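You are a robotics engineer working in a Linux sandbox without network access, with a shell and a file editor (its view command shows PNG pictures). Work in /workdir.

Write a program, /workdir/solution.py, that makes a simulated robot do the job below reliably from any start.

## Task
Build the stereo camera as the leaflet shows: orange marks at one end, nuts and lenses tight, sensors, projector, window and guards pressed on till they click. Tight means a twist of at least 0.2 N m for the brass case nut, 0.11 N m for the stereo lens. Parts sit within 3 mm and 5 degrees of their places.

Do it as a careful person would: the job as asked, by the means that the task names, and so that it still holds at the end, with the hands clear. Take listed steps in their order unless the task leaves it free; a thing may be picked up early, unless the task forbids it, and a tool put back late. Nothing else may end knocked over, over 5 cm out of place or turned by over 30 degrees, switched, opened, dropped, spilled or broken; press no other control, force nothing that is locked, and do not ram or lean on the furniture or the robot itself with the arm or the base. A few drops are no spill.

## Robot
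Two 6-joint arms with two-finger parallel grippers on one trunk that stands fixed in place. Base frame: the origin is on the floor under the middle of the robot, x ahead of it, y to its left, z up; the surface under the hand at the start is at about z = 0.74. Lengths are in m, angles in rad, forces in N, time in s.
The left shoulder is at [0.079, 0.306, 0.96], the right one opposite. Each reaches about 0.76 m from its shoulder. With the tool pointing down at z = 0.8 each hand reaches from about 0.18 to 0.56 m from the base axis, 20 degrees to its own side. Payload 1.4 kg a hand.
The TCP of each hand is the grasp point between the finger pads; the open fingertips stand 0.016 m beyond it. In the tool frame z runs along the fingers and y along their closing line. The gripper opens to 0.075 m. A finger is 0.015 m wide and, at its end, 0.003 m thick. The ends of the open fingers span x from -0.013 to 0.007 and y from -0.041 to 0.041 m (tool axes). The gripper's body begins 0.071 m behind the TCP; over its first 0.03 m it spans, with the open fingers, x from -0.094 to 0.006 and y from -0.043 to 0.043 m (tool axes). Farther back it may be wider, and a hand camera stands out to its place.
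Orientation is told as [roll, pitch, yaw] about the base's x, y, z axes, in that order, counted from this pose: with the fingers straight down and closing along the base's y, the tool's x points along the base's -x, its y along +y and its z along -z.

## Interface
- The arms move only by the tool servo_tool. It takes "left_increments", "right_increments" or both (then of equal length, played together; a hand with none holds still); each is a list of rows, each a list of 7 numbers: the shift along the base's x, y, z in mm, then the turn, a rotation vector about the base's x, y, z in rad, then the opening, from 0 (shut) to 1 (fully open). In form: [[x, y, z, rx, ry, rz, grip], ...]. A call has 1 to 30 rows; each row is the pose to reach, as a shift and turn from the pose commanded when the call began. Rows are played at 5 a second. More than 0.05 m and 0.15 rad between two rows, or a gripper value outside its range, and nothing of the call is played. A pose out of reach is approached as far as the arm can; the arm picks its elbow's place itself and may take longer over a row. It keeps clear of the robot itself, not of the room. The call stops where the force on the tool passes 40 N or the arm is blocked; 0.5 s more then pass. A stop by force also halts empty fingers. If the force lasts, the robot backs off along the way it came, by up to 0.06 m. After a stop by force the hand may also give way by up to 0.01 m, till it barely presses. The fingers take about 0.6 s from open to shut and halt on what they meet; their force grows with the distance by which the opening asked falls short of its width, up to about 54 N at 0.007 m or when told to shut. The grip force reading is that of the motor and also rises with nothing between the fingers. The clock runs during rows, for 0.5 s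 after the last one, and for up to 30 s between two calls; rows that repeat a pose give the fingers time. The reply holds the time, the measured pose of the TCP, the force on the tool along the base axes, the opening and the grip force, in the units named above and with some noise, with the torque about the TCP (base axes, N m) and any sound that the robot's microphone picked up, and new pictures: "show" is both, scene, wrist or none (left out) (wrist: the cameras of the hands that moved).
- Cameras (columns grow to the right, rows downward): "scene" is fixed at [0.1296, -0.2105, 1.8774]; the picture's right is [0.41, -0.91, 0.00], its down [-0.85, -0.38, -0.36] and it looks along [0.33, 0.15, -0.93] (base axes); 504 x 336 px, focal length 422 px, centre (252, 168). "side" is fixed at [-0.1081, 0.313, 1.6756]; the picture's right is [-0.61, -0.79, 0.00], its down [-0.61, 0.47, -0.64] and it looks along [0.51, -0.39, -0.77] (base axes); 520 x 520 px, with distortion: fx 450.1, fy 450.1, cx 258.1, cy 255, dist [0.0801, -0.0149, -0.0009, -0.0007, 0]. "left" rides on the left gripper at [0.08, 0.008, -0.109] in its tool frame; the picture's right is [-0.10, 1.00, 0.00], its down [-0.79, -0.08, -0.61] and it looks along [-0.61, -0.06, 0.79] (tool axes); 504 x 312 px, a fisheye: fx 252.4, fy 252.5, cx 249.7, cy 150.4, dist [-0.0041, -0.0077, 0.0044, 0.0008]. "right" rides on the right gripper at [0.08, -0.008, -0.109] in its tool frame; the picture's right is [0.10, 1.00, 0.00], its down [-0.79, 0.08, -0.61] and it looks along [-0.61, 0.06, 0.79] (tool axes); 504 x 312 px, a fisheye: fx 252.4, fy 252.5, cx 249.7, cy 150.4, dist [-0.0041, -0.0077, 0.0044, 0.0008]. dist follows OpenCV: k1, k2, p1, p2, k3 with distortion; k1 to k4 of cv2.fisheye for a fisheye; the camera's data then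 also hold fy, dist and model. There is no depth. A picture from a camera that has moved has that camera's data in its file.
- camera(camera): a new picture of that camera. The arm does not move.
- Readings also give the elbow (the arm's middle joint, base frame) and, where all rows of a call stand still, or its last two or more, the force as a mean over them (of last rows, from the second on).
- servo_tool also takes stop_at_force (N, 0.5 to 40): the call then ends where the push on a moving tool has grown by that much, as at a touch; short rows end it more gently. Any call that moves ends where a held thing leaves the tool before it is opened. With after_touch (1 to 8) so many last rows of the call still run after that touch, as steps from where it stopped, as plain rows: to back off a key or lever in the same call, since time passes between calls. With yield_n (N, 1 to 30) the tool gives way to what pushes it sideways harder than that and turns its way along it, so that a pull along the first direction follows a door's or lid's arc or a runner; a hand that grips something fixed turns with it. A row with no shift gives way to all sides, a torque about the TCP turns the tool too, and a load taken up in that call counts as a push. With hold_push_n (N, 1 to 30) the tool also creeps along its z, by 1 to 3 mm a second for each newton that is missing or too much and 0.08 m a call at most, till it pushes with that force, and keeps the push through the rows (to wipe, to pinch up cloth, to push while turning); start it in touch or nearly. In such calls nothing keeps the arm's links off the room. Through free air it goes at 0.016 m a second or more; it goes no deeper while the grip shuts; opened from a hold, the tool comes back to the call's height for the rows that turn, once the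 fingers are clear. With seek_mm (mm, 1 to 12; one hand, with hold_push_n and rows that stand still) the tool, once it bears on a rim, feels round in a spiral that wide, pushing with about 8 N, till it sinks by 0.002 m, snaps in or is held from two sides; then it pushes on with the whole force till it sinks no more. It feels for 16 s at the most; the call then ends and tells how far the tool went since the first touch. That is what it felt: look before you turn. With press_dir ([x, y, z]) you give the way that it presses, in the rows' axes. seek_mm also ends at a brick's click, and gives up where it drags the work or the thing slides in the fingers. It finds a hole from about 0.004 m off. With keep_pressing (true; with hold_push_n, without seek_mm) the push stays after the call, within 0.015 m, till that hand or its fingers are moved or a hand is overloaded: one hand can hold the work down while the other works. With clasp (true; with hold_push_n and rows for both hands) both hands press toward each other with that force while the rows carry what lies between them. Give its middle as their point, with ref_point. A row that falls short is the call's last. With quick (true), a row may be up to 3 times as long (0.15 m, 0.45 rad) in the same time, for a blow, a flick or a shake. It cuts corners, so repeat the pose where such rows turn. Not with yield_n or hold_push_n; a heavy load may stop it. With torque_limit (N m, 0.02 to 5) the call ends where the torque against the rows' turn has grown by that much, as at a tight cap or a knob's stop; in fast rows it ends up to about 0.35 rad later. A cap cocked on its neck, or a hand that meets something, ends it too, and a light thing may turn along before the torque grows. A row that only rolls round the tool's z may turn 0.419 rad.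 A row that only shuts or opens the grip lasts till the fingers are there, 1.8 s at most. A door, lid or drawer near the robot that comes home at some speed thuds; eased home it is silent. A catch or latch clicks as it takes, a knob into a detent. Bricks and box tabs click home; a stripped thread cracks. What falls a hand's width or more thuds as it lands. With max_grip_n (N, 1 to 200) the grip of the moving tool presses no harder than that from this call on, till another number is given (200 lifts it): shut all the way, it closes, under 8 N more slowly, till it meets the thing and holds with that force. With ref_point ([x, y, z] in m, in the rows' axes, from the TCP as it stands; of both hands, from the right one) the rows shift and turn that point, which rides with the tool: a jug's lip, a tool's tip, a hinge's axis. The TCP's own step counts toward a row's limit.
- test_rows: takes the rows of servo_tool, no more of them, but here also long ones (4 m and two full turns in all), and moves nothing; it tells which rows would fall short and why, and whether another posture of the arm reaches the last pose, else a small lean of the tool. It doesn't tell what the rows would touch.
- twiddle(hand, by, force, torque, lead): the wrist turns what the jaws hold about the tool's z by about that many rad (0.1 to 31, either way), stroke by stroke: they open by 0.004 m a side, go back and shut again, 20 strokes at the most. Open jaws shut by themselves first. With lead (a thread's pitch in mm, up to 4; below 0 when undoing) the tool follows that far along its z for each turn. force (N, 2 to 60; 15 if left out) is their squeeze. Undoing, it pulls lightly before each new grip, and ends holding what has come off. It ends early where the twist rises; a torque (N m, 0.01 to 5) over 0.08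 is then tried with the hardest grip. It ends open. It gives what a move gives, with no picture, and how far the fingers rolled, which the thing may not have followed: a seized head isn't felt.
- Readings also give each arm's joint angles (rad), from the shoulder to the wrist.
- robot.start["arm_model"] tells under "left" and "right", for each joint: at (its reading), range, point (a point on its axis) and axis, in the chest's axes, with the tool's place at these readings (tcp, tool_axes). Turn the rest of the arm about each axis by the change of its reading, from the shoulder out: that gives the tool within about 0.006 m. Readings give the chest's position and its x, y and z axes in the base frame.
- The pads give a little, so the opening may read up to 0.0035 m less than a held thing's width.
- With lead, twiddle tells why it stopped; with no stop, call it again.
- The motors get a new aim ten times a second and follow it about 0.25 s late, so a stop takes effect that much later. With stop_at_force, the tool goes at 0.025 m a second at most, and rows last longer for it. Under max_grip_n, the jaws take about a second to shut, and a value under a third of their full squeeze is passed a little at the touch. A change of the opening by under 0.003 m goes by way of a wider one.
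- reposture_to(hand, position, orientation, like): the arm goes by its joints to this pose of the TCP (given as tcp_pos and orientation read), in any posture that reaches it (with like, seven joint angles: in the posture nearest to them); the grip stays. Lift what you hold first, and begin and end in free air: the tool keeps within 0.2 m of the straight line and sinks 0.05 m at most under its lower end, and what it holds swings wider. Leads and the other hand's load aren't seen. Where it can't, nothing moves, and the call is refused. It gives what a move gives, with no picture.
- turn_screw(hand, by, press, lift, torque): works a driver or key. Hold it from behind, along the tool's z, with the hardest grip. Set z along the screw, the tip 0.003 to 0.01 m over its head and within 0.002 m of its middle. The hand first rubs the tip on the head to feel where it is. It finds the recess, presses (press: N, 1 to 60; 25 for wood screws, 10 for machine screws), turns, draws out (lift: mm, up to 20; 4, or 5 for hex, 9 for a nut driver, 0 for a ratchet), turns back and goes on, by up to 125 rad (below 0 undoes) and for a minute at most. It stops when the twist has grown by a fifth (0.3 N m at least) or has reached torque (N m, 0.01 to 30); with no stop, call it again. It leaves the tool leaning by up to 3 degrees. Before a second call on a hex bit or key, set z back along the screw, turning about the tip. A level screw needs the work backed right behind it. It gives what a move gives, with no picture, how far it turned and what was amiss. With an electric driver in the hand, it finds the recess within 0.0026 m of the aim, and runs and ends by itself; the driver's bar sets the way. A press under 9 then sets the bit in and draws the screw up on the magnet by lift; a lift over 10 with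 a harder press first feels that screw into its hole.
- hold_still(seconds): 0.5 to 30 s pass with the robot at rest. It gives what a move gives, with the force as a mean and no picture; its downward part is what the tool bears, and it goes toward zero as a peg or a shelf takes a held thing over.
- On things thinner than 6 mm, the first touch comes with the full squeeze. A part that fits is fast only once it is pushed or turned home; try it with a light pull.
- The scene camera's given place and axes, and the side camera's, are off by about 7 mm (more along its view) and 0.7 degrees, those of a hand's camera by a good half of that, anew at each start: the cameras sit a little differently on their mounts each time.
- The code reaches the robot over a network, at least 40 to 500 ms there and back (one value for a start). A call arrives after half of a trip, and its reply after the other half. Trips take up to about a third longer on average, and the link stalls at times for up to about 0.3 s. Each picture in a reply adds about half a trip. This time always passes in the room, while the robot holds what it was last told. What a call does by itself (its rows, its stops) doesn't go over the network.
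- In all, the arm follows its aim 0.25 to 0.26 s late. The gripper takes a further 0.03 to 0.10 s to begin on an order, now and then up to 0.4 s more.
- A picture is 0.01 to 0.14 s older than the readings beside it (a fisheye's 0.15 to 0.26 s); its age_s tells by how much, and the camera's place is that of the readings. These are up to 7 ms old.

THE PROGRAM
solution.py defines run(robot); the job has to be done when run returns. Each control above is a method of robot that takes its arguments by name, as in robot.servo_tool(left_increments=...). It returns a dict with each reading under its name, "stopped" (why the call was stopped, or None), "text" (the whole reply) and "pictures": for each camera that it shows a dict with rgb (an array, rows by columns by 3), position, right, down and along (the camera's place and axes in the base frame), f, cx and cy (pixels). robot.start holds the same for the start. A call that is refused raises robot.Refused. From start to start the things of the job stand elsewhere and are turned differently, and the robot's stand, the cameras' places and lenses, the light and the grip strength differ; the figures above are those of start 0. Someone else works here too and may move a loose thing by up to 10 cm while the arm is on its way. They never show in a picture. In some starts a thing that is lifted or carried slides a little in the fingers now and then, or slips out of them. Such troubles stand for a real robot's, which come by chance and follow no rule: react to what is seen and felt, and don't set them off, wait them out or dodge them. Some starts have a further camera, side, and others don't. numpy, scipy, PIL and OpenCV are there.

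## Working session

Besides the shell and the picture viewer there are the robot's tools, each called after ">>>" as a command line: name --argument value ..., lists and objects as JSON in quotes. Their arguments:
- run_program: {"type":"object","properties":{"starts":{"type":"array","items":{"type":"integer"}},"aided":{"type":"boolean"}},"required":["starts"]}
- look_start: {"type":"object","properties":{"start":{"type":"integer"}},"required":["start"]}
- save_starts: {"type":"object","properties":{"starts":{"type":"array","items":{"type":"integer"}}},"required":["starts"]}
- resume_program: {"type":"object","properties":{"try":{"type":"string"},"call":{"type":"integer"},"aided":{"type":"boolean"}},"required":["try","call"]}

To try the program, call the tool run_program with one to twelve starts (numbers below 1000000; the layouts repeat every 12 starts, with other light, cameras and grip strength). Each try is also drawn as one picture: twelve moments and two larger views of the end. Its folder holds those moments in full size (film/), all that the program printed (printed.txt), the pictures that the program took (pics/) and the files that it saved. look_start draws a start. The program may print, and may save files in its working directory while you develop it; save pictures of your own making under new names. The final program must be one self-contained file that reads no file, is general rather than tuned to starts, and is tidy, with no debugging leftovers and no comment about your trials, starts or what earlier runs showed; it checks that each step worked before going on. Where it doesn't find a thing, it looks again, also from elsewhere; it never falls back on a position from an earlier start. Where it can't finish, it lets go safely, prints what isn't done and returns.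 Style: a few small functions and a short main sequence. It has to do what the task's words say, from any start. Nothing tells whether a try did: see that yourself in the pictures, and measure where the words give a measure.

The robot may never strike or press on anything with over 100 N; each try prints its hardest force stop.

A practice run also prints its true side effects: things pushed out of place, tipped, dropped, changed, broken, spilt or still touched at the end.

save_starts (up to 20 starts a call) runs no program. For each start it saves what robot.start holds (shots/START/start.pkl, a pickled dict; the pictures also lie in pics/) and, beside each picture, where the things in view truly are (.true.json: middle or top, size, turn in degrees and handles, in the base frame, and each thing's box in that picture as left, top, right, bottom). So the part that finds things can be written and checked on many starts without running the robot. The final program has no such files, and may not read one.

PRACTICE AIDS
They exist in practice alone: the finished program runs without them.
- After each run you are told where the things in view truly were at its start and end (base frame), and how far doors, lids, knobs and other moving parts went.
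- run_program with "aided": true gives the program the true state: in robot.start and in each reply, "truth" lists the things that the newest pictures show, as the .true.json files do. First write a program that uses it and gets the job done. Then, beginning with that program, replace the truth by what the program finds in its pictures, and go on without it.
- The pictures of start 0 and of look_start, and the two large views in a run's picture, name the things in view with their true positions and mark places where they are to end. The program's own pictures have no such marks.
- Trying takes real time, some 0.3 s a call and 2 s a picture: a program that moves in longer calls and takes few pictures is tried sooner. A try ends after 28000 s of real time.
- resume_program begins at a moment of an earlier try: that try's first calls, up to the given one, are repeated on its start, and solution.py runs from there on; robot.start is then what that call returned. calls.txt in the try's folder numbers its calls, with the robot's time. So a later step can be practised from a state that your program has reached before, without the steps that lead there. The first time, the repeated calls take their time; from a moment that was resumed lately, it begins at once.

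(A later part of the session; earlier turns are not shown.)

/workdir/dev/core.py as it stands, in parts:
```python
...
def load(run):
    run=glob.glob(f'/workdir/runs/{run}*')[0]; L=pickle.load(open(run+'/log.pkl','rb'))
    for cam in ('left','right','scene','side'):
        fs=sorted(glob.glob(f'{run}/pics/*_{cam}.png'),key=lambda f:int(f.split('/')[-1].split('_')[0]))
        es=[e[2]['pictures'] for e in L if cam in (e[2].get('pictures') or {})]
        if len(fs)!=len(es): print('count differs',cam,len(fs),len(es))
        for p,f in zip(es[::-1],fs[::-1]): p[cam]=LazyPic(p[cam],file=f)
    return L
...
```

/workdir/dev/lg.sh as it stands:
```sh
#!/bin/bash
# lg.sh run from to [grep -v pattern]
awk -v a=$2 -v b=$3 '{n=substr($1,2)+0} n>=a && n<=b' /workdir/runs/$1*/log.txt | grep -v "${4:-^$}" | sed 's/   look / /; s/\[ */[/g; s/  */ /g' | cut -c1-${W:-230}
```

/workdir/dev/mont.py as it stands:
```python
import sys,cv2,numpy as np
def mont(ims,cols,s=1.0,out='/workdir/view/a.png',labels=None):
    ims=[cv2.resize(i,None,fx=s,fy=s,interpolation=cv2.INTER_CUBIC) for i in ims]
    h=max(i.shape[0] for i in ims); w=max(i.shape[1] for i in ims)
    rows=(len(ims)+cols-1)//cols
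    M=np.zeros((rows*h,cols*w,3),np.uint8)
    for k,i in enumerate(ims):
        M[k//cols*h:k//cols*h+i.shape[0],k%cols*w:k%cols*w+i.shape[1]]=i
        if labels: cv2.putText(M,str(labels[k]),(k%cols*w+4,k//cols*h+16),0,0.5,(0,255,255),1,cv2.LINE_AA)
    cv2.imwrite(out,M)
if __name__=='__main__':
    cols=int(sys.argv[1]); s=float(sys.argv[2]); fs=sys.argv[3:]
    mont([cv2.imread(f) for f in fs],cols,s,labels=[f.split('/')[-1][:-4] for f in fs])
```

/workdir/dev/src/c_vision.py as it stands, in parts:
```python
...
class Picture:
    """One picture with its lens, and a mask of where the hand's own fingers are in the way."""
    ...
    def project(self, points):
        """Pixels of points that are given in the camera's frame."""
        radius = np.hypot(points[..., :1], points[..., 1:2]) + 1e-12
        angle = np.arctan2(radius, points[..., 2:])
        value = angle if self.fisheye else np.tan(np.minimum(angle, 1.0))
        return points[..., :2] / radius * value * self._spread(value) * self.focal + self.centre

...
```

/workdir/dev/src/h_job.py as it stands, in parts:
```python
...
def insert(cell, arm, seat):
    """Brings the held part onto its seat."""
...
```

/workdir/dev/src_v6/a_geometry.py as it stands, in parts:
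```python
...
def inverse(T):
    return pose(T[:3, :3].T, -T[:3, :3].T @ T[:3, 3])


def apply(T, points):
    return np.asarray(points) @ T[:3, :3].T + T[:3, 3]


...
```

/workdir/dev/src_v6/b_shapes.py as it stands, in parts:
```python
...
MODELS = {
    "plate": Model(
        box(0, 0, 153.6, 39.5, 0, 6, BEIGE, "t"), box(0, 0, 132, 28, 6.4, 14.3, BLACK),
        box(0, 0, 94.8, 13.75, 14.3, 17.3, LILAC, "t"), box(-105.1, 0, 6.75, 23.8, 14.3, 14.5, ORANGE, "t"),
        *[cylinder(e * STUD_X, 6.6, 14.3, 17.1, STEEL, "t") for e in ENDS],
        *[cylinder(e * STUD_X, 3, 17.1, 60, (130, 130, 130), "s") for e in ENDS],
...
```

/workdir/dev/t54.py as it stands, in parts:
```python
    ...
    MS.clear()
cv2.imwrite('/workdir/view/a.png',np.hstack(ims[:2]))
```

>>> run_program --starts '[96,97,98,100,102,103,106,115]' --aided true

```text
start 96: the program ran to its end; ended at 1635 s after 391 calls; force stops 0; side effects: none; picture: runs/027_start96/film.png
truly, at the start (base frame, m): main circuit board middle [0.634, 0.242, 0.749], turned -1.0 degrees; white spacer middle [0.34, -0.154, 0.75], turned 134.0 degrees; white spacer middle [0.417, 0.153, 0.75], turned -113.0 degrees; camera shell middle [0.618, -0.437, 0.759], turned 75.0 degrees; image sensor middle [0.411, 0.037, 0.748], turned 41.0 degrees; image sensor middle [0.554, 0.083, 0.748], turned -38.0 degrees; pattern projector middle [0.341, 0.195, 0.75], turned 105.0 degrees; projector window middle [0.402, -0.128, 0.748], turned 25.0 degrees; brass case nut middle [0.341, 0.033, 0.747], turned 69.0 degrees; stereo lens middle [0.367, -0.316, 0.76], turned -112.0 degrees; lens guard middle [0.475, -0.303, 0.764], turned 128.0 degrees; brass case nut middle [0.463, 0.311, 0.747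], turned -45.0 degrees; stereo lens middle [0.341, -0.409, 0.76], turned -41.0 degrees; lens guard middle [0.461, -0.445, 0.764], turned 92.0 degrees; camera back plate middle [0.475, -0.12, 0.773], turned -90.0 degrees
truly, at the end (base frame, m): main circuit board middle [0.474, -0.12, 0.766], turned -90.0 degrees; white spacer middle [0.474, -0.004, 0.769], turned 131.0 degrees; white spacer middle [0.401, 0.114, 0.747], turned 11.0 degrees; camera shell middle [0.618, -0.437, 0.759], turned 75.0 degrees; image sensor middle [0.474, -0.058, 0.767], turned 90.0 degrees; image sensor middle [0.474, -0.182, 0.767], turned -89.0 degrees; pattern projector middle [0.474, -0.12, 0.768], turned 89.0 degrees; projector window middle [0.402, -0.128, 0.748], turned 25.0 degrees; brass case nut middle [0.341, 0.033, 0.747], turned 69.0 degrees; stereo lens middle [0.367, -0.316, 0.76], turned -112.0 degrees; lens guard middle [0.475, -0.303, 0.764], turned 128.0 degrees; brass case nut middle [0.463, 0.311, 0.747], turned -45.0 degrees; stereo lens middle [0.341, -0.409, 0.76], turned -41.0 degrees; lens guard middle [0.461, -0.445, 0.764], turned 92.0 degrees; camera back plate middle [0.474, -0.12, 0.773], turned -90.0 degrees
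Stopped, as no spacer is to be seen. Not fitted: spacer, shell, nut, nut, lens, lens, window, guard, guard.
found@91s all boa:l > boa:r+h sen:l+c sen:r+c pro:r+c spa:l [DROP spacer ] <#135 the spacer slipped out of the fingers> spa:r+h <#159 the spacer is no longer where it lay> <#190 no spacer is to be seen> <#195 the spacer is no longer where it lay> <#226 no spacer is to be seen> <#239 the spacer is no longer where it lay> <#270 no spacer is to be seen> <#275 the spacer is no longer where it lay> spa:r >/ <#295 the spacer is no longer where it lay> <#326 no spacer is to be seen> <#358 no spacer is to be seen> <#390 no spacer is to be seen> | 1635s, wall 1648, cpu 428

start 97: the program ran to its end; ended at 986 s after 210 calls; force stops 0; side effects: none; picture: runs/027_start97/film.png
truly, at the start (base frame, m): main circuit board middle [0.639, 0.336, 0.749], turned -90.0 degrees; white spacer middle [0.412, 0.359, 0.75], turned -33.0 degrees; white spacer middle [0.566, 0.374, 0.75], turned 35.0 degrees; camera shell middle [0.665, -0.266, 0.759], turned 174.0 degrees; image sensor middle [0.403, 0.229, 0.748], turned -143.0 degrees; image sensor middle [0.409, 0.42, 0.748], turned -122.0 degrees; pattern projector middle [0.515, 0.467, 0.75], turned -67.0 degrees; projector window middle [0.377, -0.128, 0.748], turned -16.0 degrees; brass case nut middle [0.458, 0.337, 0.747], turned -83.0 degrees; stereo lens middle [0.389, -0.204, 0.76], turned 120.0 degrees; lens guard middle [0.513, -0.18, 0.764], turned 81.0 degrees; brass case nut middle [0.342, 0.459, 0.747], turned -96.0 degrees; stereo lens middle [0.352, -0.378, 0.76], turned 114.0 degrees; lens guard middle [0.465, -0.35, 0.764], turned -87.0 degrees; camera back plate middle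 [0.525, 0.08, 0.773], turned -90.0 degrees
truly, at the end (base frame, m): main circuit board middle [0.525, 0.081, 0.766], turned -90.0 degrees; white spacer middle [0.412, 0.359, 0.75], turned -33.0 degrees; white spacer middle [0.566, 0.374, 0.75], turned 35.0 degrees; camera shell middle [0.665, -0.266, 0.759], turned 174.0 degrees; image sensor middle [0.525, 0.143, 0.767], turned -90.0 degrees; image sensor middle [0.524, 0.019, 0.767], turned 177.0 degrees; pattern projector middle [0.638, 0.486, 0.75], turned -70.0 degrees; projector window middle [0.377, -0.128, 0.748], turned -16.0 degrees; brass case nut middle [0.458, 0.337, 0.747], turned -83.0 degrees; stereo lens middle [0.389, -0.204, 0.76], turned 120.0 degrees; lens guard middle [0.513, -0.18, 0.764], turned 81.0 degrees; brass case nut middle [0.342, 0.459, 0.747], turned -96.0 degrees; stereo lens middle [0.352, -0.378, 0.76], turned 114.0 degrees; lens guard middle [0.465, -0.35, 0.764], turned -87.0 degrees
Stopped, as the projector can't be picked up. Not fitted: projector, spacer, spacer, shell, nut, nut, lens, lens, window, guard, guard.
found@137s all boa:l+h sen:l+c sen:l+c pro:l [DROP projector tipped] <#101 the projector slipped out of the fingers> <#103 the projector is no longer where it lay> <#105 the projector is no longer where it lay> <#107 the projector is no longer where it lay> <#109 the projector is no longer where it lay> <#111 the projector is no longer where it lay> <#113 the projector is no longer where it lay> <#115 the projector is no longer where it lay> <#117 the projector is no longer where it lay> <#119 the projector is no longer where it lay> <#121 the projector is no longer where it lay> <#121 the projector can't be picked up> <#131 the projector is no longer where it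 lay> <#133 the projector is no longer where it lay> <#135 the projector is no longer where it lay> <#137 the projector is no longer where it lay> <#139 the projector is no longer where it lay> <#141 the projector is no longer where it lay> <#143 the projector is no longer where it lay> <#145 the projector is no longer where it lay> <#147 the projector is no longer where it lay> <#149 the projector is no longer where it lay> <#149 the projector can't be picked up> <#151 the projector is no longer where it lay> <#153 the projector is no longer where it lay> <#155 the projector is no longer where it lay> <#157 the projector is no longer where it lay> <#159 the projector is no longer where it lay> <#161 the projector is no longer where it lay> <#163 the projector is no longer where it lay> <#165 the projector is no longer w | 986s, wall 959, cpu 239

start 98: the program ran to its end; ended at 1739 s after 333 calls; force stops 0; side effects: none; picture: runs/027_start98/film.png
truly, at the start (base frame, m): main circuit board middle [0.53, 0.014, 0.749], turned -88.0 degrees; white spacer middle [0.492, -0.148, 0.75], turned 49.0 degrees; white spacer middle [0.323, -0.032, 0.75], turned 9.0 degrees; camera shell middle [0.516, -0.408, 0.759], turned 63.0 degrees; image sensor middle [0.299, 0.037, 0.748], turned -78.0 degrees; image sensor middle [0.366, 0.131, 0.748], turned -13.0 degrees; pattern projector middle [0.37, 0.278, 0.75], turned 87.0 degrees; projector window middle [0.356, -0.359, 0.748], turned -89.0 degrees; brass case nut middle [0.217, 0.027, 0.747], turned 3.0 degrees; stereo lens middle [0.264, -0.452, 0.76], turned 134.0 degrees; lens guard middle [0.369, -0.433, 0.764], turned -58.0 degrees; brass case nut middle [0.219, 0.089, 0.747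], turned 2.0 degrees; stereo lens middle [0.292, -0.548, 0.76], turned 68.0 degrees; lens guard middle [0.359, -0.539, 0.764], turned 82.0 degrees; camera back plate middle [0.425, -0.12, 0.773], turned -90.0 degrees
truly, at the end (base frame, m): main circuit board middle [0.425, -0.12, 0.766], turned -89.0 degrees; white spacer middle [0.592, -0.079, 0.747], turned 145.0 degrees; white spacer middle [0.3, -0.041, 0.747], turned 129.0 degrees; camera shell middle [0.516, -0.408, 0.759], turned 63.0 degrees; image sensor middle [0.426, -0.182, 0.767], turned -90.0 degrees; image sensor middle [0.424, -0.058, 0.767], turned -92.0 degrees; pattern projector middle [0.425, -0.12, 0.768], turned -1.0 degrees; projector window middle [0.356, -0.359, 0.748], turned -89.0 degrees; brass case nut middle [0.217, 0.027, 0.747], turned 3.0 degrees; stereo lens middle [0.264, -0.452, 0.76], turned 134.0 degrees; lens guard middle [0.369, -0.433, 0.764], turned -58.0 degrees; brass case nut middle [0.219, 0.089, 0.747], turned 2.0 degrees; stereo lens middle [0.292, -0.548, 0.76], turned 68.0 degrees; lens guard middle [0.359, -0.539, 0.764], turned 82.0 degrees; camera back plate middle [0.425, -0.12, 0.773], turned -90.0 degrees
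Stopped, as no spacer is to be seen. Not fitted: spacer, spacer, shell, nut, nut, lens, lens, window, guard, guard.
found@176s all boa:r+h sen:r [DROP sensor ] <#65 the sensor slipped out of the fingers>? <#68 the sensor doesn't sit on its seat> sen:r+c sen:r+c pro:l+c spa:r [DROP spacer tipped] <#144 the spacer slipped out of the fingers> <#176 no spacer is to be seen> <#204 the spacer is no longer where it lay> <#236 no spacer is to be seen> <#268 no spacer is to be seen> <#300 no spacer is to be seen> <#332 no spacer is to be seen> | 1739s, wall 1814, cpu 580

start 100: the program ran to its end; ended at 3886 s after 914 calls; force stops 0; side effects: none; picture: runs/027_start100/film.png
truly, at the start (base frame, m): main circuit board middle [0.695, 0.331, 0.749], turned 85.0 degrees; white spacer middle [0.368, 0.073, 0.75], turned -157.0 degrees; white spacer middle [0.536, 0.309, 0.75], turned 9.0 degrees; camera shell middle [0.462, -0.411, 0.759], turned -7.0 degrees; image sensor middle [0.447, 0.316, 0.748], turned 16.0 degrees; image sensor middle [0.485, 0.369, 0.748], turned -175.0 degrees; pattern projector middle [0.416, 0.45, 0.75], turned 175.0 degrees; projector window middle [0.379, -0.065, 0.748], turned 27.0 degrees; brass case nut middle [0.384, 0.279, 0.747], turned -17.0 degrees; stereo lens middle [0.351, -0.184, 0.76], turned 136.0 degrees; lens guard middle [0.547, -0.16, 0.764], turned -29.0 degrees; brass case nut middle [0.333, 0.297, 0.747], turned -94.0 degrees; stereo lens middle [0.328, -0.249, 0.76], turned -134.0 degrees; lens guard middle [0.454, -0.161, 0.764], turned 148.0 degrees; camera back plate middle [0.525, 0.03, 0.773], turned -90.0 degrees
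truly, at the end (base frame, m): main circuit board middle [0.524, 0.03, 0.766], turned -90.0 degrees; white spacer middle [0.524, -0.086, 0.769], turned -175.0 degrees; white spacer middle [0.524, 0.146, 0.769], turned -17.0 degrees; camera shell middle [0.524, 0.03, 0.773], turned -90.0 degrees; image sensor middle [0.524, 0.092, 0.767], turned -3.0 degrees; image sensor middle [0.524, -0.032, 0.767], turned 179.0 degrees; pattern projector middle [0.524, 0.03, 0.768], turned 90.0 degrees; projector window middle [0.524, 0.03, 0.788], turned 44.0 degrees; brass case nut middle [0.525, 0.145, 0.791], turned -57.0 degrees; stereo lens middle [0.524, -0.032, 0.807], turned -157.0 degrees; lens guard middle [0.524, 0.092, 0.808], turned -1.0 degrees; brass case nut middle [0.525, -0.087, 0.791], turned -169.0 degrees; stereo lens middle [0.524, 0.092, 0.807], turned -81.0 degrees; lens guard middle [0.389, -0.086, 0.764], turned -67.0 degrees
Stopped, as no guard is to be seen. Not fitted: guard.
found@118s all boa:l > boa:l [DROP board ] <#50 the board slipped out of the fingers> boa:l+h sen:l+c sen:l+c pro:l+c spa:l+h spa:r+h she:r > she:l+h nut:l [DROP nut tipped] <#235 the nut slipped out of the fingers> <#237 the nut is no longer where it lay> nut:l+h T38.1 T0.1 nut:l+h T37.9 T0.3 len:l [DROP lens ] <#439 the lens slipped out of the fingers> <#450 the fingers don't get round the lens> len:l-+h T18.9 T0.1 <#549 the lens doesn't lie as it seemed to> len:l >/ len:r > len:r+h T18.9 T0.1 win:l+c gua:l [DROP guard tipped] #684!None/thud <#685 the guard slipped out of the fingers> gua:r++c <#745 no guard is to be seen> <#777 no guard is to be seen> <#817 no guard is to be seen> <#849 no guard is to be seen> <#881 no guard is to be seen> <#913 no guard is to be seen> | 3886s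, wall 3743, cpu 1019

start 102: the program ran to its end; ended at 1606 s after 364 calls; force stops 0; side effects: none; picture: runs/027_start102/film.png
truly, at the start (base frame, m): main circuit board middle [0.609, 0.273, 0.749], turned -91.0 degrees; white spacer middle [0.433, 0.07, 0.75], turned -177.0 degrees; white spacer middle [0.461, 0.233, 0.75], turned 150.0 degrees; camera shell middle [0.57, -0.307, 0.759], turned 89.0 degrees; image sensor middle [0.457, 0.184, 0.748], turned -108.0 degrees; image sensor middle [0.476, 0.388, 0.748], turned -155.0 degrees; pattern projector middle [0.51, 0.457, 0.75], turned 84.0 degrees; projector window middle [0.373, -0.139, 0.748], turned -110.0 degrees; brass case nut middle [0.468, 0.121, 0.747], turned 92.0 degrees; stereo lens middle [0.394, -0.383, 0.76], turned 174.0 degrees; lens guard middle [0.423, -0.288, 0.764], turned -117.0 degrees; brass case nut middle [0.326, 0.282, 0.747], turned -26.0 degrees; stereo lens middle [0.339, -0.366, 0.76], turned 137.0 degrees; lens guard middle [0.467, -0.39, 0.764], turned -82.0 degrees; camera back plate middle [0.525, -0.02, 0.773], turned -90.0 degrees
truly, at the end (base frame, m): main circuit board middle [0.524, -0.019, 0.766], turned -90.0 degrees; white spacer middle [0.433, 0.07, 0.75], turned -177.0 degrees; white spacer middle [0.461, 0.233, 0.75], turned 150.0 degrees; camera shell middle [0.57, -0.307, 0.759], turned 89.0 degrees; image sensor middle [0.351, -0.143, 0.755], turned -77.0 degrees; image sensor middle [0.524, 0.043, 0.767], turned 177.0 degrees; pattern projector middle [0.51, 0.457, 0.75], turned 84.0 degrees; projector window middle [0.377, -0.136, 0.748], turned -111.0 degrees; brass case nut middle [0.467, 0.12, 0.747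], turned 92.0 degrees; stereo lens middle [0.394, -0.383, 0.76], turned 174.0 degrees; lens guard middle [0.423, -0.288, 0.764], turned -117.0 degrees; brass case nut middle [0.326, 0.282, 0.747], turned -26.0 degrees; stereo lens middle [0.339, -0.366, 0.76], turned 137.0 degrees; lens guard middle [0.467, -0.39, 0.764], turned -82.0 degrees
Stopped, as no sensor is to be seen. Not fitted: sensor, projector, spacer, spacer, shell, nut, nut, lens, lens, window, guard, guard.
found@89s all boa:l+h sen:l [DROP sensor ] <#49 the sensor slipped out of the fingers> sen:l+c sen:l >/ sen:r >/ sen:l > <#126 the sensor is no longer where it lay> <#130 the sensor is no longer where it lay> <#134 the sensor is no longer where it lay> sen:l >/ sen:l >/ sen:r > <#201 the sensor is no longer where it lay> <#201 the sensor can't be picked up> <#233 no sensor is to be seen> <#255 the sensor is out of reach> <#287 the sensor is no longer where it lay> <#300 the sensor is out of reach> <#318 the sensor is no longer where it lay> <#332 the sensor is out of reach> <#363 no sensor is to be seen> | 1606s, wall 1684, cpu 490

start 103: the program ran to its end; ended at 1812 s after 410 calls; force stops 0; side effects: none; picture: runs/027_start103/film.png
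truly, at the start (base frame, m): main circuit board middle [0.691, 0.04, 0.749], turned -104.0 degrees; white spacer middle [0.385, 0.367, 0.75], turned -57.0 degrees; white spacer middle [0.425, 0.143, 0.75], turned 144.0 degrees; camera shell middle [0.712, -0.324, 0.759], turned -82.0 degrees; image sensor middle [0.544, 0.205, 0.748], turned -127.0 degrees; image sensor middle [0.554, 0.34, 0.748], turned -131.0 degrees; pattern projector middle [0.504, 0.286, 0.75], turned 74.0 degrees; projector window middle [0.379, -0.06, 0.748], turned -11.0 degrees; brass case nut middle [0.413, 0.308, 0.747], turned -98.0 degrees; stereo lens middle [0.491, -0.204, 0.76], turned -171.0 degrees; lens guard middle [0.593, -0.261, 0.764], turned 129.0 degrees; brass case nut middle [0.535, 0.482, 0.747], turned 10.0 degrees; stereo lens middle [0.418, -0.227, 0.76], turned -24.0 degrees; lens guard middle [0.473, -0.321, 0.764], turned -97.0 degrees
truly, at the end (base frame, m): main circuit board middle [0.574, 0.03, 0.766], turned -90.0 degrees; white spacer middle [0.574, 0.146, 0.769], turned -76.0 degrees; white spacer middle [0.43, 0.151, 0.747], turned 72.0 degrees; camera shell middle [0.712, -0.324, 0.759], turned -82.0 degrees; image sensor middle [0.574, 0.092, 0.767], turned -89.0 degrees; image sensor middle [0.574, -0.032, 0.767], turned 179.0 degrees; pattern projector middle [0.574, 0.03, 0.768], turned 3.0 degrees; projector window middle [0.379, -0.06, 0.748], turned -11.0 degrees; brass case nut middle [0.413, 0.308, 0.747], turned -98.0 degrees; stereo lens middle [0.491, -0.204, 0.76], turned -171.0 degrees; lens guard middle [0.593, -0.261, 0.764], turned 129.0 degrees; brass case nut middle [0.535, 0.482, 0.747], turned 10.0 degrees; stereo lens middle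 [0.418, -0.227, 0.76], turned -24.0 degrees; lens guard middle [0.473, -0.321, 0.764], turned -97.0 degrees
Stopped, as the spacer is out of reach. Not fitted: spacer, shell, nut, nut, lens, lens, window, guard, guard.
found@139s all boa:l+h sen:l [DROP sensor ] <#60 the sensor slipped out of the fingers> sen:l+c sen:l+c pro:l [DROP projector tipped] <#120 the projector slipped out of the fingers> pro:l >/ pro:l > pro:l >/ pro:l >/ pro:l >/ pro:r > pro:l+c spa:l [DROP spacer tipped] <#246 the spacer slipped out of the fingers> spa:l+h <#298 no spacer is to be seen> <#302 the spacer is out of reach> <#341 no spacer is to be seen> <#373 no spacer is to be seen> <#405 no spacer is to be seen> <#409 the spacer is out of reach> | 1812s, wall 1940, cpu 646

start 106: the program ran to its end; ended at 1609 s after 363 calls; force stops 0; side effects: none; picture: runs/027_start106/film.png
truly, at the start (base frame, m): main circuit board middle [0.642, 0.101, 0.749], turned 87.0 degrees; white spacer middle [0.35, -0.154, 0.75], turned -154.0 degrees; white spacer middle [0.365, 0.101, 0.75], turned -142.0 degrees; camera shell middle [0.582, -0.367, 0.759], turned -97.0 degrees; image sensor middle [0.457, 0.141, 0.748], turned 155.0 degrees; image sensor middle [0.415, 0.305, 0.748], turned -74.0 degrees; pattern projector middle [0.551, 0.436, 0.75], turned 101.0 degrees; projector window middle [0.361, -0.354, 0.748], turned -80.0 degrees; brass case nut middle [0.273, 0.159, 0.747], turned -142.0 degrees; stereo lens middle [0.336, -0.28, 0.76], turned -7.0 degrees; lens guard middle [0.437, -0.257, 0.764], turned -135.0 degrees; brass case nut middle [0.348, 0.39, 0.747], turned -30.0 degrees; stereo lens middle [0.271, -0.456, 0.76], turned 121.0 degrees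; lens guard middle [0.392, -0.44, 0.764], turned 73.0 degrees; camera back plate middle [0.475, -0.07, 0.773], turned -90.0 degrees
truly, at the end (base frame, m): main circuit board middle [0.476, -0.07, 0.766], turned -90.0 degrees; white spacer middle [0.33, -0.086, 0.747], turned -146.0 degrees; white spacer middle [0.474, 0.045, 0.769], turned -156.0 degrees; camera shell middle [0.582, -0.367, 0.759], turned -97.0 degrees; image sensor middle [0.475, -0.008, 0.767], turned 179.0 degrees; image sensor middle [0.476, -0.132, 0.767], turned -178.0 degrees; pattern projector middle [0.476, -0.07, 0.768], turned -1.0 degrees; projector window middle [0.361, -0.354, 0.748], turned -80.0 degrees; brass case nut middle [0.273, 0.159, 0.747], turned -142.0 degrees; stereo lens middle [0.336, -0.28, 0.76], turned -7.0 degrees; lens guard middle [0.437, -0.257, 0.764], turned -135.0 degrees; brass case nut middle [0.348, 0.39, 0.747], turned -30.0 degrees; stereo lens middle [0.271, -0.456, 0.76], turned 121.0 degrees; lens guard middle [0.392, -0.44, 0.764], turned 73.0 degrees; camera back plate middle [0.475, -0.07, 0.773], turned -90.0 degrees
Stopped, as no spacer is to be seen. Not fitted: spacer, shell, nut, nut, lens, lens, window, guard, guard.
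found@119s all boa:l > boa:r+h sen:l+c sen:l+c <#116 the projector is no longer where it lay> pro:l [DROP projector ] <#129 the projector slipped out of the fingers> pro:l+c spa:l [DROP spacer tipped] <#167 the spacer slipped out of the fingers> spa:r+h <#194 the spacer is out of reach> <#226 no spacer is to be seen> <#266 no spacer is to be seen> <#298 no spacer is to be seen> <#330 no spacer is to be seen> <#362 no spacer is to be seen> | 1609s, wall 1701, cpu 504

start 115: the program ran to its end; ended at 4170 s after 1190 calls; force stops 1, the hardest at 40 N; side effects: none; picture: runs/027_start115/film.png
truly, at the start (base frame, m): main circuit board middle [0.691, 0.04, 0.749], turned -104.0 degrees; white spacer middle [0.385, 0.367, 0.75], turned -57.0 degrees; white spacer middle [0.425, 0.143, 0.75], turned 144.0 degrees; camera shell middle [0.712, -0.324, 0.759], turned -82.0 degrees; image sensor middle [0.544, 0.205, 0.748], turned -127.0 degrees; image sensor middle [0.554, 0.34, 0.748], turned -131.0 degrees; pattern projector middle [0.504, 0.286, 0.75], turned 74.0 degrees; projector window middle [0.379, -0.06, 0.748], turned -11.0 degrees; brass case nut middle [0.413, 0.308, 0.747], turned -98.0 degrees; stereo lens middle [0.491, -0.204, 0.76], turned -171.0 degrees; lens guard middle [0.593, -0.261, 0.764], turned 129.0 degrees; brass case nut middle [0.535, 0.482, 0.747], turned 10.0 degrees; stereo lens middle [0.418, -0.227, 0.76], turned -24.0 degrees; lens guard middle [0.473, -0.321, 0.764], turned -97.0 degrees
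truly, at the end (base frame, m): main circuit board middle [0.575, 0.03, 0.766], turned -90.0 degrees; white spacer middle [0.575, -0.086, 0.769], turned -110.0 degrees; white spacer middle [0.574, 0.146, 0.769], turned 140.0 degrees; camera shell middle [0.575, 0.03, 0.773], turned -90.0 degrees; image sensor middle [0.575, -0.032, 0.767], turned -89.0 degrees; image sensor middle [0.575, 0.092, 0.767], turned -179.0 degrees; pattern projector middle [0.575, 0.03, 0.768], turned -90.0 degrees; projector window middle [0.575, 0.03, 0.788], turned 38.0 degrees; brass case nut middle [0.574, 0.146, 0.791], turned -145.0 degrees; stereo lens middle [0.575, -0.032, 0.807], turned -150.0 degrees; lens guard middle [0.575, -0.144, 0.767], turned -127.0 degrees; brass case nut middle [0.575, -0.086, 0.791], turned -77.0 degrees; stereo lens middle [0.575, 0.092, 0.807], turned 11.0 degrees; lens guard middle [0.575, 0.092, 0.808], turned -57.0 degrees
Stopped, as no guard is to be seen. Not fitted: guard.
found@141s all boa:l [DROP board ] <#42 the board slipped out of the fingers> boa:l+h sen:l+c sen:l+c pro:l [DROP projector tipped] <#124 the projector slipped out of the fingers> <#126 the projector is no longer where it lay> <#128 the projector is no longer where it lay> pro:l >/ pro:l > <#163 the projector is no longer where it lay> <#164 the projector is no longer where it lay> <#166 the projector is no longer where it lay> <#170 the projector is no longer where it lay> <#171 the projector is no longer where it lay> <#172 the projector is no longer where it lay> <#172 the projector can't be picked up> pro:l------- <#307 the projector doesn't go onto its seat> > <#316 the projector is no longer where it lay> <#321 the projector is no longer where it lay> pro:l >/ #340!stopped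 in row 17 (left hand):/None pro:l > pro:r+c spa:l+h spa:l-+x she:r > she:r+h nut:l+h T38.0 T0.1 nut:l+h T38.1 T0.1 len:l+h T18.9 T0.0 len:r+h T18.9 T0.1 win:l [DROP window ] <#904 the window slipped out of the fingers> win:r > win:l+c gua:r [DROP guard ] #957!None/thud <#958 the guard slipped out of the fingers> gua:r++c <#1021 no guard is to be seen> <#1053 no guard is to be seen> <#1093 no guard is to be seen> <#1125 no guard is to be seen> <#1157 no guard is to be seen> <#1189 no guard is to be seen> | 4170s, wall 4299, cpu 1078
```

```bash
cd /workdir; W=230 dev/lg.sh 027_start97 99 110; echo; W=230 dev/lg.sh 027_start96 133 165 | grep -v "scan_long.*w7[45]"
```

```text
#99 285s [DROP projector tipped]
#101 288s <#101 the projector slipped out of the fingers>
#101 288s forget projector B[-381.9 1.7 108.3 y77.0 t41.7]T[-386 -13 36 y23 t1] free_hands
#102 292s scan_long l(0.500 0.202 0.951 y-22 t12) lag[0.1 -1.2 -1. ] F[-2.7 1.8 -1.5] Mz-0.02 w75.0 pla93/445 she99/178 boa89/158 gua85/205 len98/119 win87/71 sen88/87 sen92/45 spa90/38
#102 292s admit projector B[-394.8 102.7 14.5 y-151.2 t90.0]T[-406 113 0 y20 t0] [0.608, 0.485] q0.84 s0.88
#102 292s PICK projector B[-394.8 102.7 14.5 y-151.2 t90.0]T[-406 113 0 y20 t0] left merit 0.87 grip x0
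#103 300s scan_long l(0.610 0.483 0.820 y50 t49) lag[-0.4 0.3 -3.3] F[-3.4 0.2 0.6] Mz-0.07 w44.9 projector B[-394.8 102.7 14.5 y-151.2 t90.0]T[-406 113 0 y20 t0] pro!47/54 pro!47/53
#103 300s forget projector B[-394.8 102.7 14.5 y-151.2 t90.0]T[-406 113 0 y20 t0] pick_up
#103 300s <#103 the projector is no longer where it lay>
#104 305s scan_long l(0.500 0.204 0.952 y-22 t12) lag[0.2 -2. -1.5] F[-4. 2.4 -1.3] Mz0.02 w74.7 pla93/451 she99/177 boa93/150 gua82/197 len98/118 win85/69 sen95/94 sen90/44 spa100/47
#104 305s admit projector B[-406.5 113.5 14.5 y-155.0 t90.0]T[-406 113 0 y20 t0] [0.618, 0.498] q0.85 s0.77
#104 305s PICK projector B[-406.5 113.5 14.5 y-155.0 t90.0]T[-406 113 0 y20 t0] left merit 0.98 grip x0
#105 313s scan_long l(0.607 0.478 0.819 y47 t49) lag[0.1 2.8 -1.7] F[-2.7 -0.2 0.6] Mz-0.06 w44.7 projector B[-406.5 113.5 14.5 y-155.0 t90.0]T[-406 113 0 y20 t0] pro!43/62 pro!43/63
#105 313s forget projector B[-406.5 113.5 14.5 y-155.0 t90.0]T[-406 113 0 y20 t0] pick_up
#105 313s <#105 the projector is no longer where it lay>
#106 318s scan_long l(0.500 0.203 0.952 y-22 t12) lag[0.2 -1.2 -1.8] F[-2.9 0.7 -0.5] Mz0.05 w75.0 pla95/457 she98/175 boa91/158 gua83/200 len98/121 win83/67 sen90/89 sen90/43 spa96/43
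#106 318s admit projector B[-406.6 113.4 14.5 y-158.3 t90.0]T[-406 113 0 y20 t0] [0.618, 0.498] q0.85 s0.77
#106 318s PICK projector B[-406.6 113.4 14.5 y-158.3 t90.0]T[-406 113 0 y20 t0] left merit 0.98 grip x0
#107 326s scan_long l(0.605 0.480 0.821 y46 t49) lag[1.6 1.9 -2.9] F[-4. -0.1 0. ] Mz-0.02 w44.9 projector B[-406.6 113.4 14.5 y-158.3 t90.0]T[-406 113 0 y20 t0] pro!38/55 pro!36/52
#107 326s forget projector B[-406.6 113.4 14.5 y-158.3 t90.0]T[-406 113 0 y20 t0] pick_up
#107 326s <#107 the projector is no longer where it lay>
#108 331s scan_long l(0.500 0.203 0.952 y-22 t12) lag[0.5 -1. -2.1] F[-3.5 1.2 -1.6] Mz0.06 w75.0 pla93/451 she99/175 boa89/151 gua83/201 len97/119 win89/71 sen87/86 sen90/43 spa96/43
#108 331s admit projector B[-407.0 113.5 14.5 y-160.1 t90.0]T[-406 113 0 y20 t0] [0.618, 0.498] q0.85 s0.77
#108 331s PICK projector B[-407.0 113.5 14.5 y-160.1 t90.0]T[-406 113 0 y20 t0] left merit 0.94 grip x0
#109 339s scan_long l(0.606 0.479 0.818 y48 t49) lag[1.1 2.8 -1.1] F[-2.9 -1. 1. ] Mz-0.01 w45.2 projector B[-407.0 113.5 14.5 y-160.1 t90.0]T[-406 113 0 y20 t0] pro!39/56 pro!41/59
#109 339s forget projector B[-407.0 113.5 14.5 y-160.1 t90.0]T[-406 113 0 y20 t0] pick_up
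#109 339s <#109 the projector is no longer where it lay>
#110 344s scan_long l(0.500 0.203 0.952 y-22 t12) lag[-0.1 -1.3 -2.3] F[-3.3 1.4 -1.8] Mz0.01 w75.0 pla94/455 she99/175 boa92/159 gua83/200 len98/118 win91/73 sen87/86 sen90/44 spa100/48
#110 344s admit projector B[-407.2 113.3 14.5 y-161.7 t90.0]T[-406 113 0 y20 t0] [0.618, 0.498] q0.86 s0.81
#110 344s PICK projector B[-407.2 113.3 14.5 y-161.7 t90.0]T[-406 113 0 y20 t0] left merit 0.94 grip x0

#133 331s [DROP spacer ]
#135 334s <#135 the spacer slipped out of the fingers>
#135 334s forget spacer B[-141.5 -9.7 91.0 y2.7 t0.5]T? free_hands
#135 334s PICK spacer B[33.6 -135.2 0.2 y76.0 t0.0]T[34 -134 0 y-136 t0] right merit 0.87 grip x0
#137 343s scan_long r(0.330 -0.154 0.824 y26 t22) lag[-0.5 -0.1 -2.1] F[0.6 -0.5 1.1] Mz-0.04 w30.6 spacer B[34.1 -135.1 0.2 y75.8 t0.0]T[34 -134 0 y-136 t0] pla91/214 she95/173 boa100/47 gua95/249 len91/122 pro97/31 win85/74 sen1
#138 346s straddle r(0.329 -0.152 0.793 y26 t22) lag[-0.1 -0.8 -2.8] F[0.8 0.1 0.9] Mz0.03 w30.6 spacer B[34.1 -134.9 0.2 y76.0 t0.0]T[34 -134 0 y-136 t0] pla91/192 boa96/43 gua96/244 len84/102 win86/60 sen100/33 spa90/81
#141 350s straddle r(0.329 -0.153 0.764 y27 t22) lag[0.2 -0.1 -2.4] F[0. 0.4 1. ] Mz0.01 w30.6 spacer B[34.1 -134.8 0.2 y76.4 t0.0]T[34 -134 0 y-136 t0] pla92/195 boa93/40 gua90/199 len63/45 pro91/29 win95/78 spa83/76
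#143 354s pick_up r(0.327 -0.154 0.800 y27 t22) lag[1.3 1.7 3.1] F[0.5 0.2 -1.1] Mz0.03 w12.8 spacer B[34.8 -136.1 38.1 y-3.8 t0.4]T[35 -135 37 y-136 t0] pla91/204 boa98/53 len93/128 sen100/72 spa*82/32
#143 354s picked r(0.327 -0.154 0.800 y27 t22) lag[1.3 1.7 3.1] F[0.5 0.2 -1.1] Mz0.03 w12.8 spacer B[34.8 -136.1 38.1 y-3.8 t0.4]T[35 -135 37 y-136 t0]
#144 359s hover_over r(0.463 -0.003 0.843 y31 t23) lag[-0.4 0.7 -1.7] F[-2.6 -2.3 -0.8] Mz0.03 w12.8 spacer B[-114.8 1.2 80.7 y0.1 t0.4]T[-115 2 79 y-132 t0] pla89/200 boa98/78 pro97/29 sen96/87 spa*71/30
#146 361s try_entry r(0.464 -0.003 0.830 y31 t22) lag[-1.3 0.7 -3.6] F[0.7 0. -0.2] Mz0.02 w12.8 spacer B[-115.7 1.8 67.8 y0.1 t0.4]T[-116 3 67 y-132 t0] pla89/194 boa89/81 pro95/56 sen99/104 spa*75/30
#148 365s try_entry r(0.460 -0.003 0.822 y31 t22) lag[-7.7 -4.9 -12.1] F[-0.9 -1.3 2.4] Mz0.04 w12.8 spacer B[-115.5 -1.4 59.8 y-0.0 t0.0]T[-116 0 58 y-132 t0] pla87/189 boa86/88 pro94/90 sen93/119 spa*83/35
#149 367s try_entry r(0.460 -0.002 0.818 y24 t22) lag[-5. -3.7 -5.2] F[0.4 -0.3 1.5] Mz0.03 w12.9 spacer B[-115.5 -1.2 55.5 y-6.9 t0.2]T[-116 0 54 y-139 t0] pla88/186 boa90/84 pro96/134 sen94/118 sen93/55 spa*62/25
#149 367s entry True [0. 0.] 3
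#151 370s push_home r(0.461 -0.002 0.782 y24 t22) lag[-6. -4.2 -9.3] F[-2.6 -1.5 1.3] Mz0.01 w12.8 spacer B[-115.6 -0.9 19.8 y-6.9 t0.2]T[-116 0 19 y-139 t0] pla97/149 boa70/88 pro99/152 sen99/121 spa*!36/10
#151 370s home True 
#154 375s is_seated r(0.460 -0.003 0.828 y24 t21) lag[-0.4 -0.4 3.6] F[3.1 0.7 -0.6] Mz0.04 w29.4 spacer B[-116.2 -0.6 19.2 y-0.0 t0.0]T[-116 0 19 y-139 t0] pla93/182 boa62/63 pro95/124 sen92/111 sen98/61 spa74/40
#154 375s SEATED True spacer B[-116.0 0.0 19.3 y0.0 t0.0]T[-116 0 19 y-139 t0]
#157 390s admit spacer B[-182.3 -26.6 7.1 y-139.4 t90.0]T[-183 -36 -2 y-2 t90] [0.44, 0.067] q0.43 s0.75
#157 390s PICK spacer B[-182.3 -26.6 7.1 y-139.4 t90.0]T[-183 -36 -2 y-2 t90] left merit 0.92 grip x0
#158 399s scan_long l(0.420 0.068 0.814 y-1 t48) lag[-0.3 -0.7 1.3] F[1.6 -1.8 0.5] Mz0.04 w30.2 spacer B[-182.2 -26.1 7.1 y-140.3 t90.0]T[-183 -36 -2 y-2 t90] pla92/272 she85/132 boa99/82 pro83/86 win65/35 sen88/52 sen100/32 nut9
#159 401s straddle l(0.421 0.066 0.785 y-2 t49) lag[-1.1 0.6 -3.1] F[-0.8 -0.7 0.6] Mz0.01 w30.2 spacer B[-182.1 -26.1 7.1 y-142.4 t90.0]T[-183 -36 -2 y-2 t90] pla86/245 boa81/94 pro75/48 win82/41 sen85/50 nut100/38 spa67/32 spa!4
#159 401s forget spacer B[-182.1 -26.1 7.1 y-142.4 t90.0]T[-183 -36 -2 y-2 t90] straddle
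#159 401s <#159 the spacer is no longer where it lay>
```

```bash
cd /workdir; cat > dev/t55.py <<'E'
# crops of fallen parts
import sys; sys.path.insert(0,'/workdir/dev')
from core import *
class Cam: pass
D=[]
for run in sorted(glob.glob('/workdir/runs/027*')):
    L=load(run.split('/')[-1]+'/../'+run.split('/')[-1]) if 0 else load(run.split('/')[-1])
    for i,(n,k,o,notes) in enumerate(L):
        if 'camera' not in notes or not o.get('pictures'): continue
        h=notes['hand']
        if h not in o['pictures']: continue
        for t in o.get('truth',[]):
            kind=t['name'].split()[-1]
            if kind in MODELS and t['tilt']>15 and t['centre'][2]<0.79:
                D.append((run.split('/')[-1],i,kind,t,notes['camera'],o['pictures'][h],notes['where'],o[h+'_gripper_width'],[x for x in notes['things'] if x[0]=='plate'][0][1]))
pickle.dump([(*d[:5],dict(d[5]),*d[6:]) for d in D],open('/tmp/fallen.pkl','wb'))
print(len(D)); print(D[0][3])
c=collections.Counter((d[0][-3:],d[2],d[3]['tilt'],tuple(np.round(d[3]['centre'],2).tolist())) for d in D)
for k,v in c.items():
    if v>3: print(k,v)
E
python dev/t55.py
```

```text
Traceback (most recent call last):
  File "/workdir/dev/t55.py", line 15, in <module>
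    D.append((run.split('/')[-1],i,kind,t,notes['camera'],o['pictures'][h],notes['where'],o[h+'_gripper_width'],[x for x in notes['things'] if x[0]=='plate'][0][1]))
                                                                                          ~^^^^^^^^^^^^^^^^^^^^
KeyError: 'right_gripper_width'
```

```bash
cd /workdir; sed -i "s/o\[h+'_gripper_width'\],/o.get(h+'_gripper_width',0.075),/" dev/t55.py; python dev/t55.py
```

```text
1449
{'name': 'stereo lens', 'centre': [0.322, -0.045, 0.755], 'size': [0.03, 0.03, 0.039], 'yaw': -143.0, 'tilt': 90, 'foot_top_z': [0.737, 0.773]}
('100', 'lens', 90, (0.32, -0.04, 0.76)) 41
('100', 'lens', 90, (0.35, -0.25, 0.76)) 4
('100', 'guard', 180, (0.39, -0.09, 0.76)) 161
('102', 'sensor', 90, (0.4, 0.15, 0.75)) 4
('102', 'sensor', 90, (0.35, 0.09, 0.75)) 4
('102', 'sensor', 180, (0.35, 0.2, 0.75)) 12
('102', 'sensor', 90, (0.34, 0.2, 0.75)) 4
('102', 'sensor', 90, (0.34, 0.15, 0.75)) 4
('102', 'sensor', 40, (0.35, -0.14, 0.76)) 141
('103', 'projector', 90, (0.44, 0.35, 0.76)) 8
('103', 'projector', 90, (0.39, 0.25, 0.76)) 4
('103', 'projector', 90, (0.4, 0.2, 0.75)) 4
('103', 'spacer', 90, (0.43, 0.15, 0.75)) 117
('106', 'spacer', 90, (0.33, -0.09, 0.75)) 141
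('115', 'projector', 178, (0.57, 0.03, 0.77)) 31
('115', 'projector', 178, (0.57, 0.04, 0.77)) 16
('115', 'projector', 179, (0.57, 0.03, 0.77)) 15
('115', 'projector', 179, (0.57, 0.04, 0.77)) 17
('115', 'projector', 90, (0.45, 0.1, 0.75)) 4
('115', 'window', 90, (0.43, -0.05, 0.75)) 4
('115', 'guard', 171, (0.57, -0.14, 0.77)) 161
('t96', 'spacer', 90, (0.44, 0.06, 0.75)) 109
('t96', 'spacer', 90, (0.4, 0.11, 0.75)) 73
('t98', 'spacer', 90, (0.3, -0.04, 0.75)) 180
('t98', 'spacer', 90, (0.55, -0.15, 0.75)) 45
('t98', 'spacer', 90, (0.59, -0.08, 0.75)) 97
```

```bash
cd /workdir; cat > dev/t56.py <<'E'
import sys; sys.path.insert(0,'/workdir/dev')
from core import *
D=pickle.load(open('/tmp/fallen.pkl','rb'))
G=collections.defaultdict(list)
for d in D:
    run,i,kind,t,C,p,where,w,PT=d
    pic=Picture.__new__(Picture); pic.lens=p['dist']; pic.fisheye=True; pic.focal=np.array([p['f'],p['fy']]); pic.centre=np.array([p['cx'],p['cy']])
    q=apply(inverse(C),t['centre']); u=pic.project(q); r=np.linalg.norm(q)
    if 25<u[0]<480 and 25<u[1]<230 and r<0.45: G[run[-3:],kind,round(t['tilt']/30),tuple(np.round(t['centre'],2))].append((r,u,p['file'],i))
rows=[]
kinds=sys.argv[1].split(',')
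for k,v in G.items():
    if k[1] not in kinds: continue
    v.sort(key=lambda x:x[0]); u=[]
    for x in v:
        if all(np.linalg.norm(x[1]-y[1])>12 or abs(x[0]-y[0])>.02 for y in u): u.append(x)
    ims=[]
    for r,c,f,i in [u[j] for j in np.unique(np.linspace(0,len(u)-1,6).astype(int))]:
        h=int(252*0.035/r)+4; im=cv2.getRectSubPix(cv2.imread(f),(2*h,2*h),tuple(map(float,c))); im=cv2.resize(im,(160,160),interpolation=cv2.INTER_CUBIC)
        cv2.putText(im,f'{k[0]}#{i} t{k[2]*30} {r:.2f}',(2,12),0,.42,(255,0,255),1); ims.append(im)
    rows+=ims
while len(rows)%12: rows.append(np.zeros((160,160,3),np.uint8))
cv2.imwrite('/workdir/view/a.png',np.vstack([np.hstack(rows[i:i+12]) for i in range(0,len(rows),12)]))
E
python dev/t56.py spacer,projector,sensor,lens,guard,window,nut
```

```text
(no output)
```

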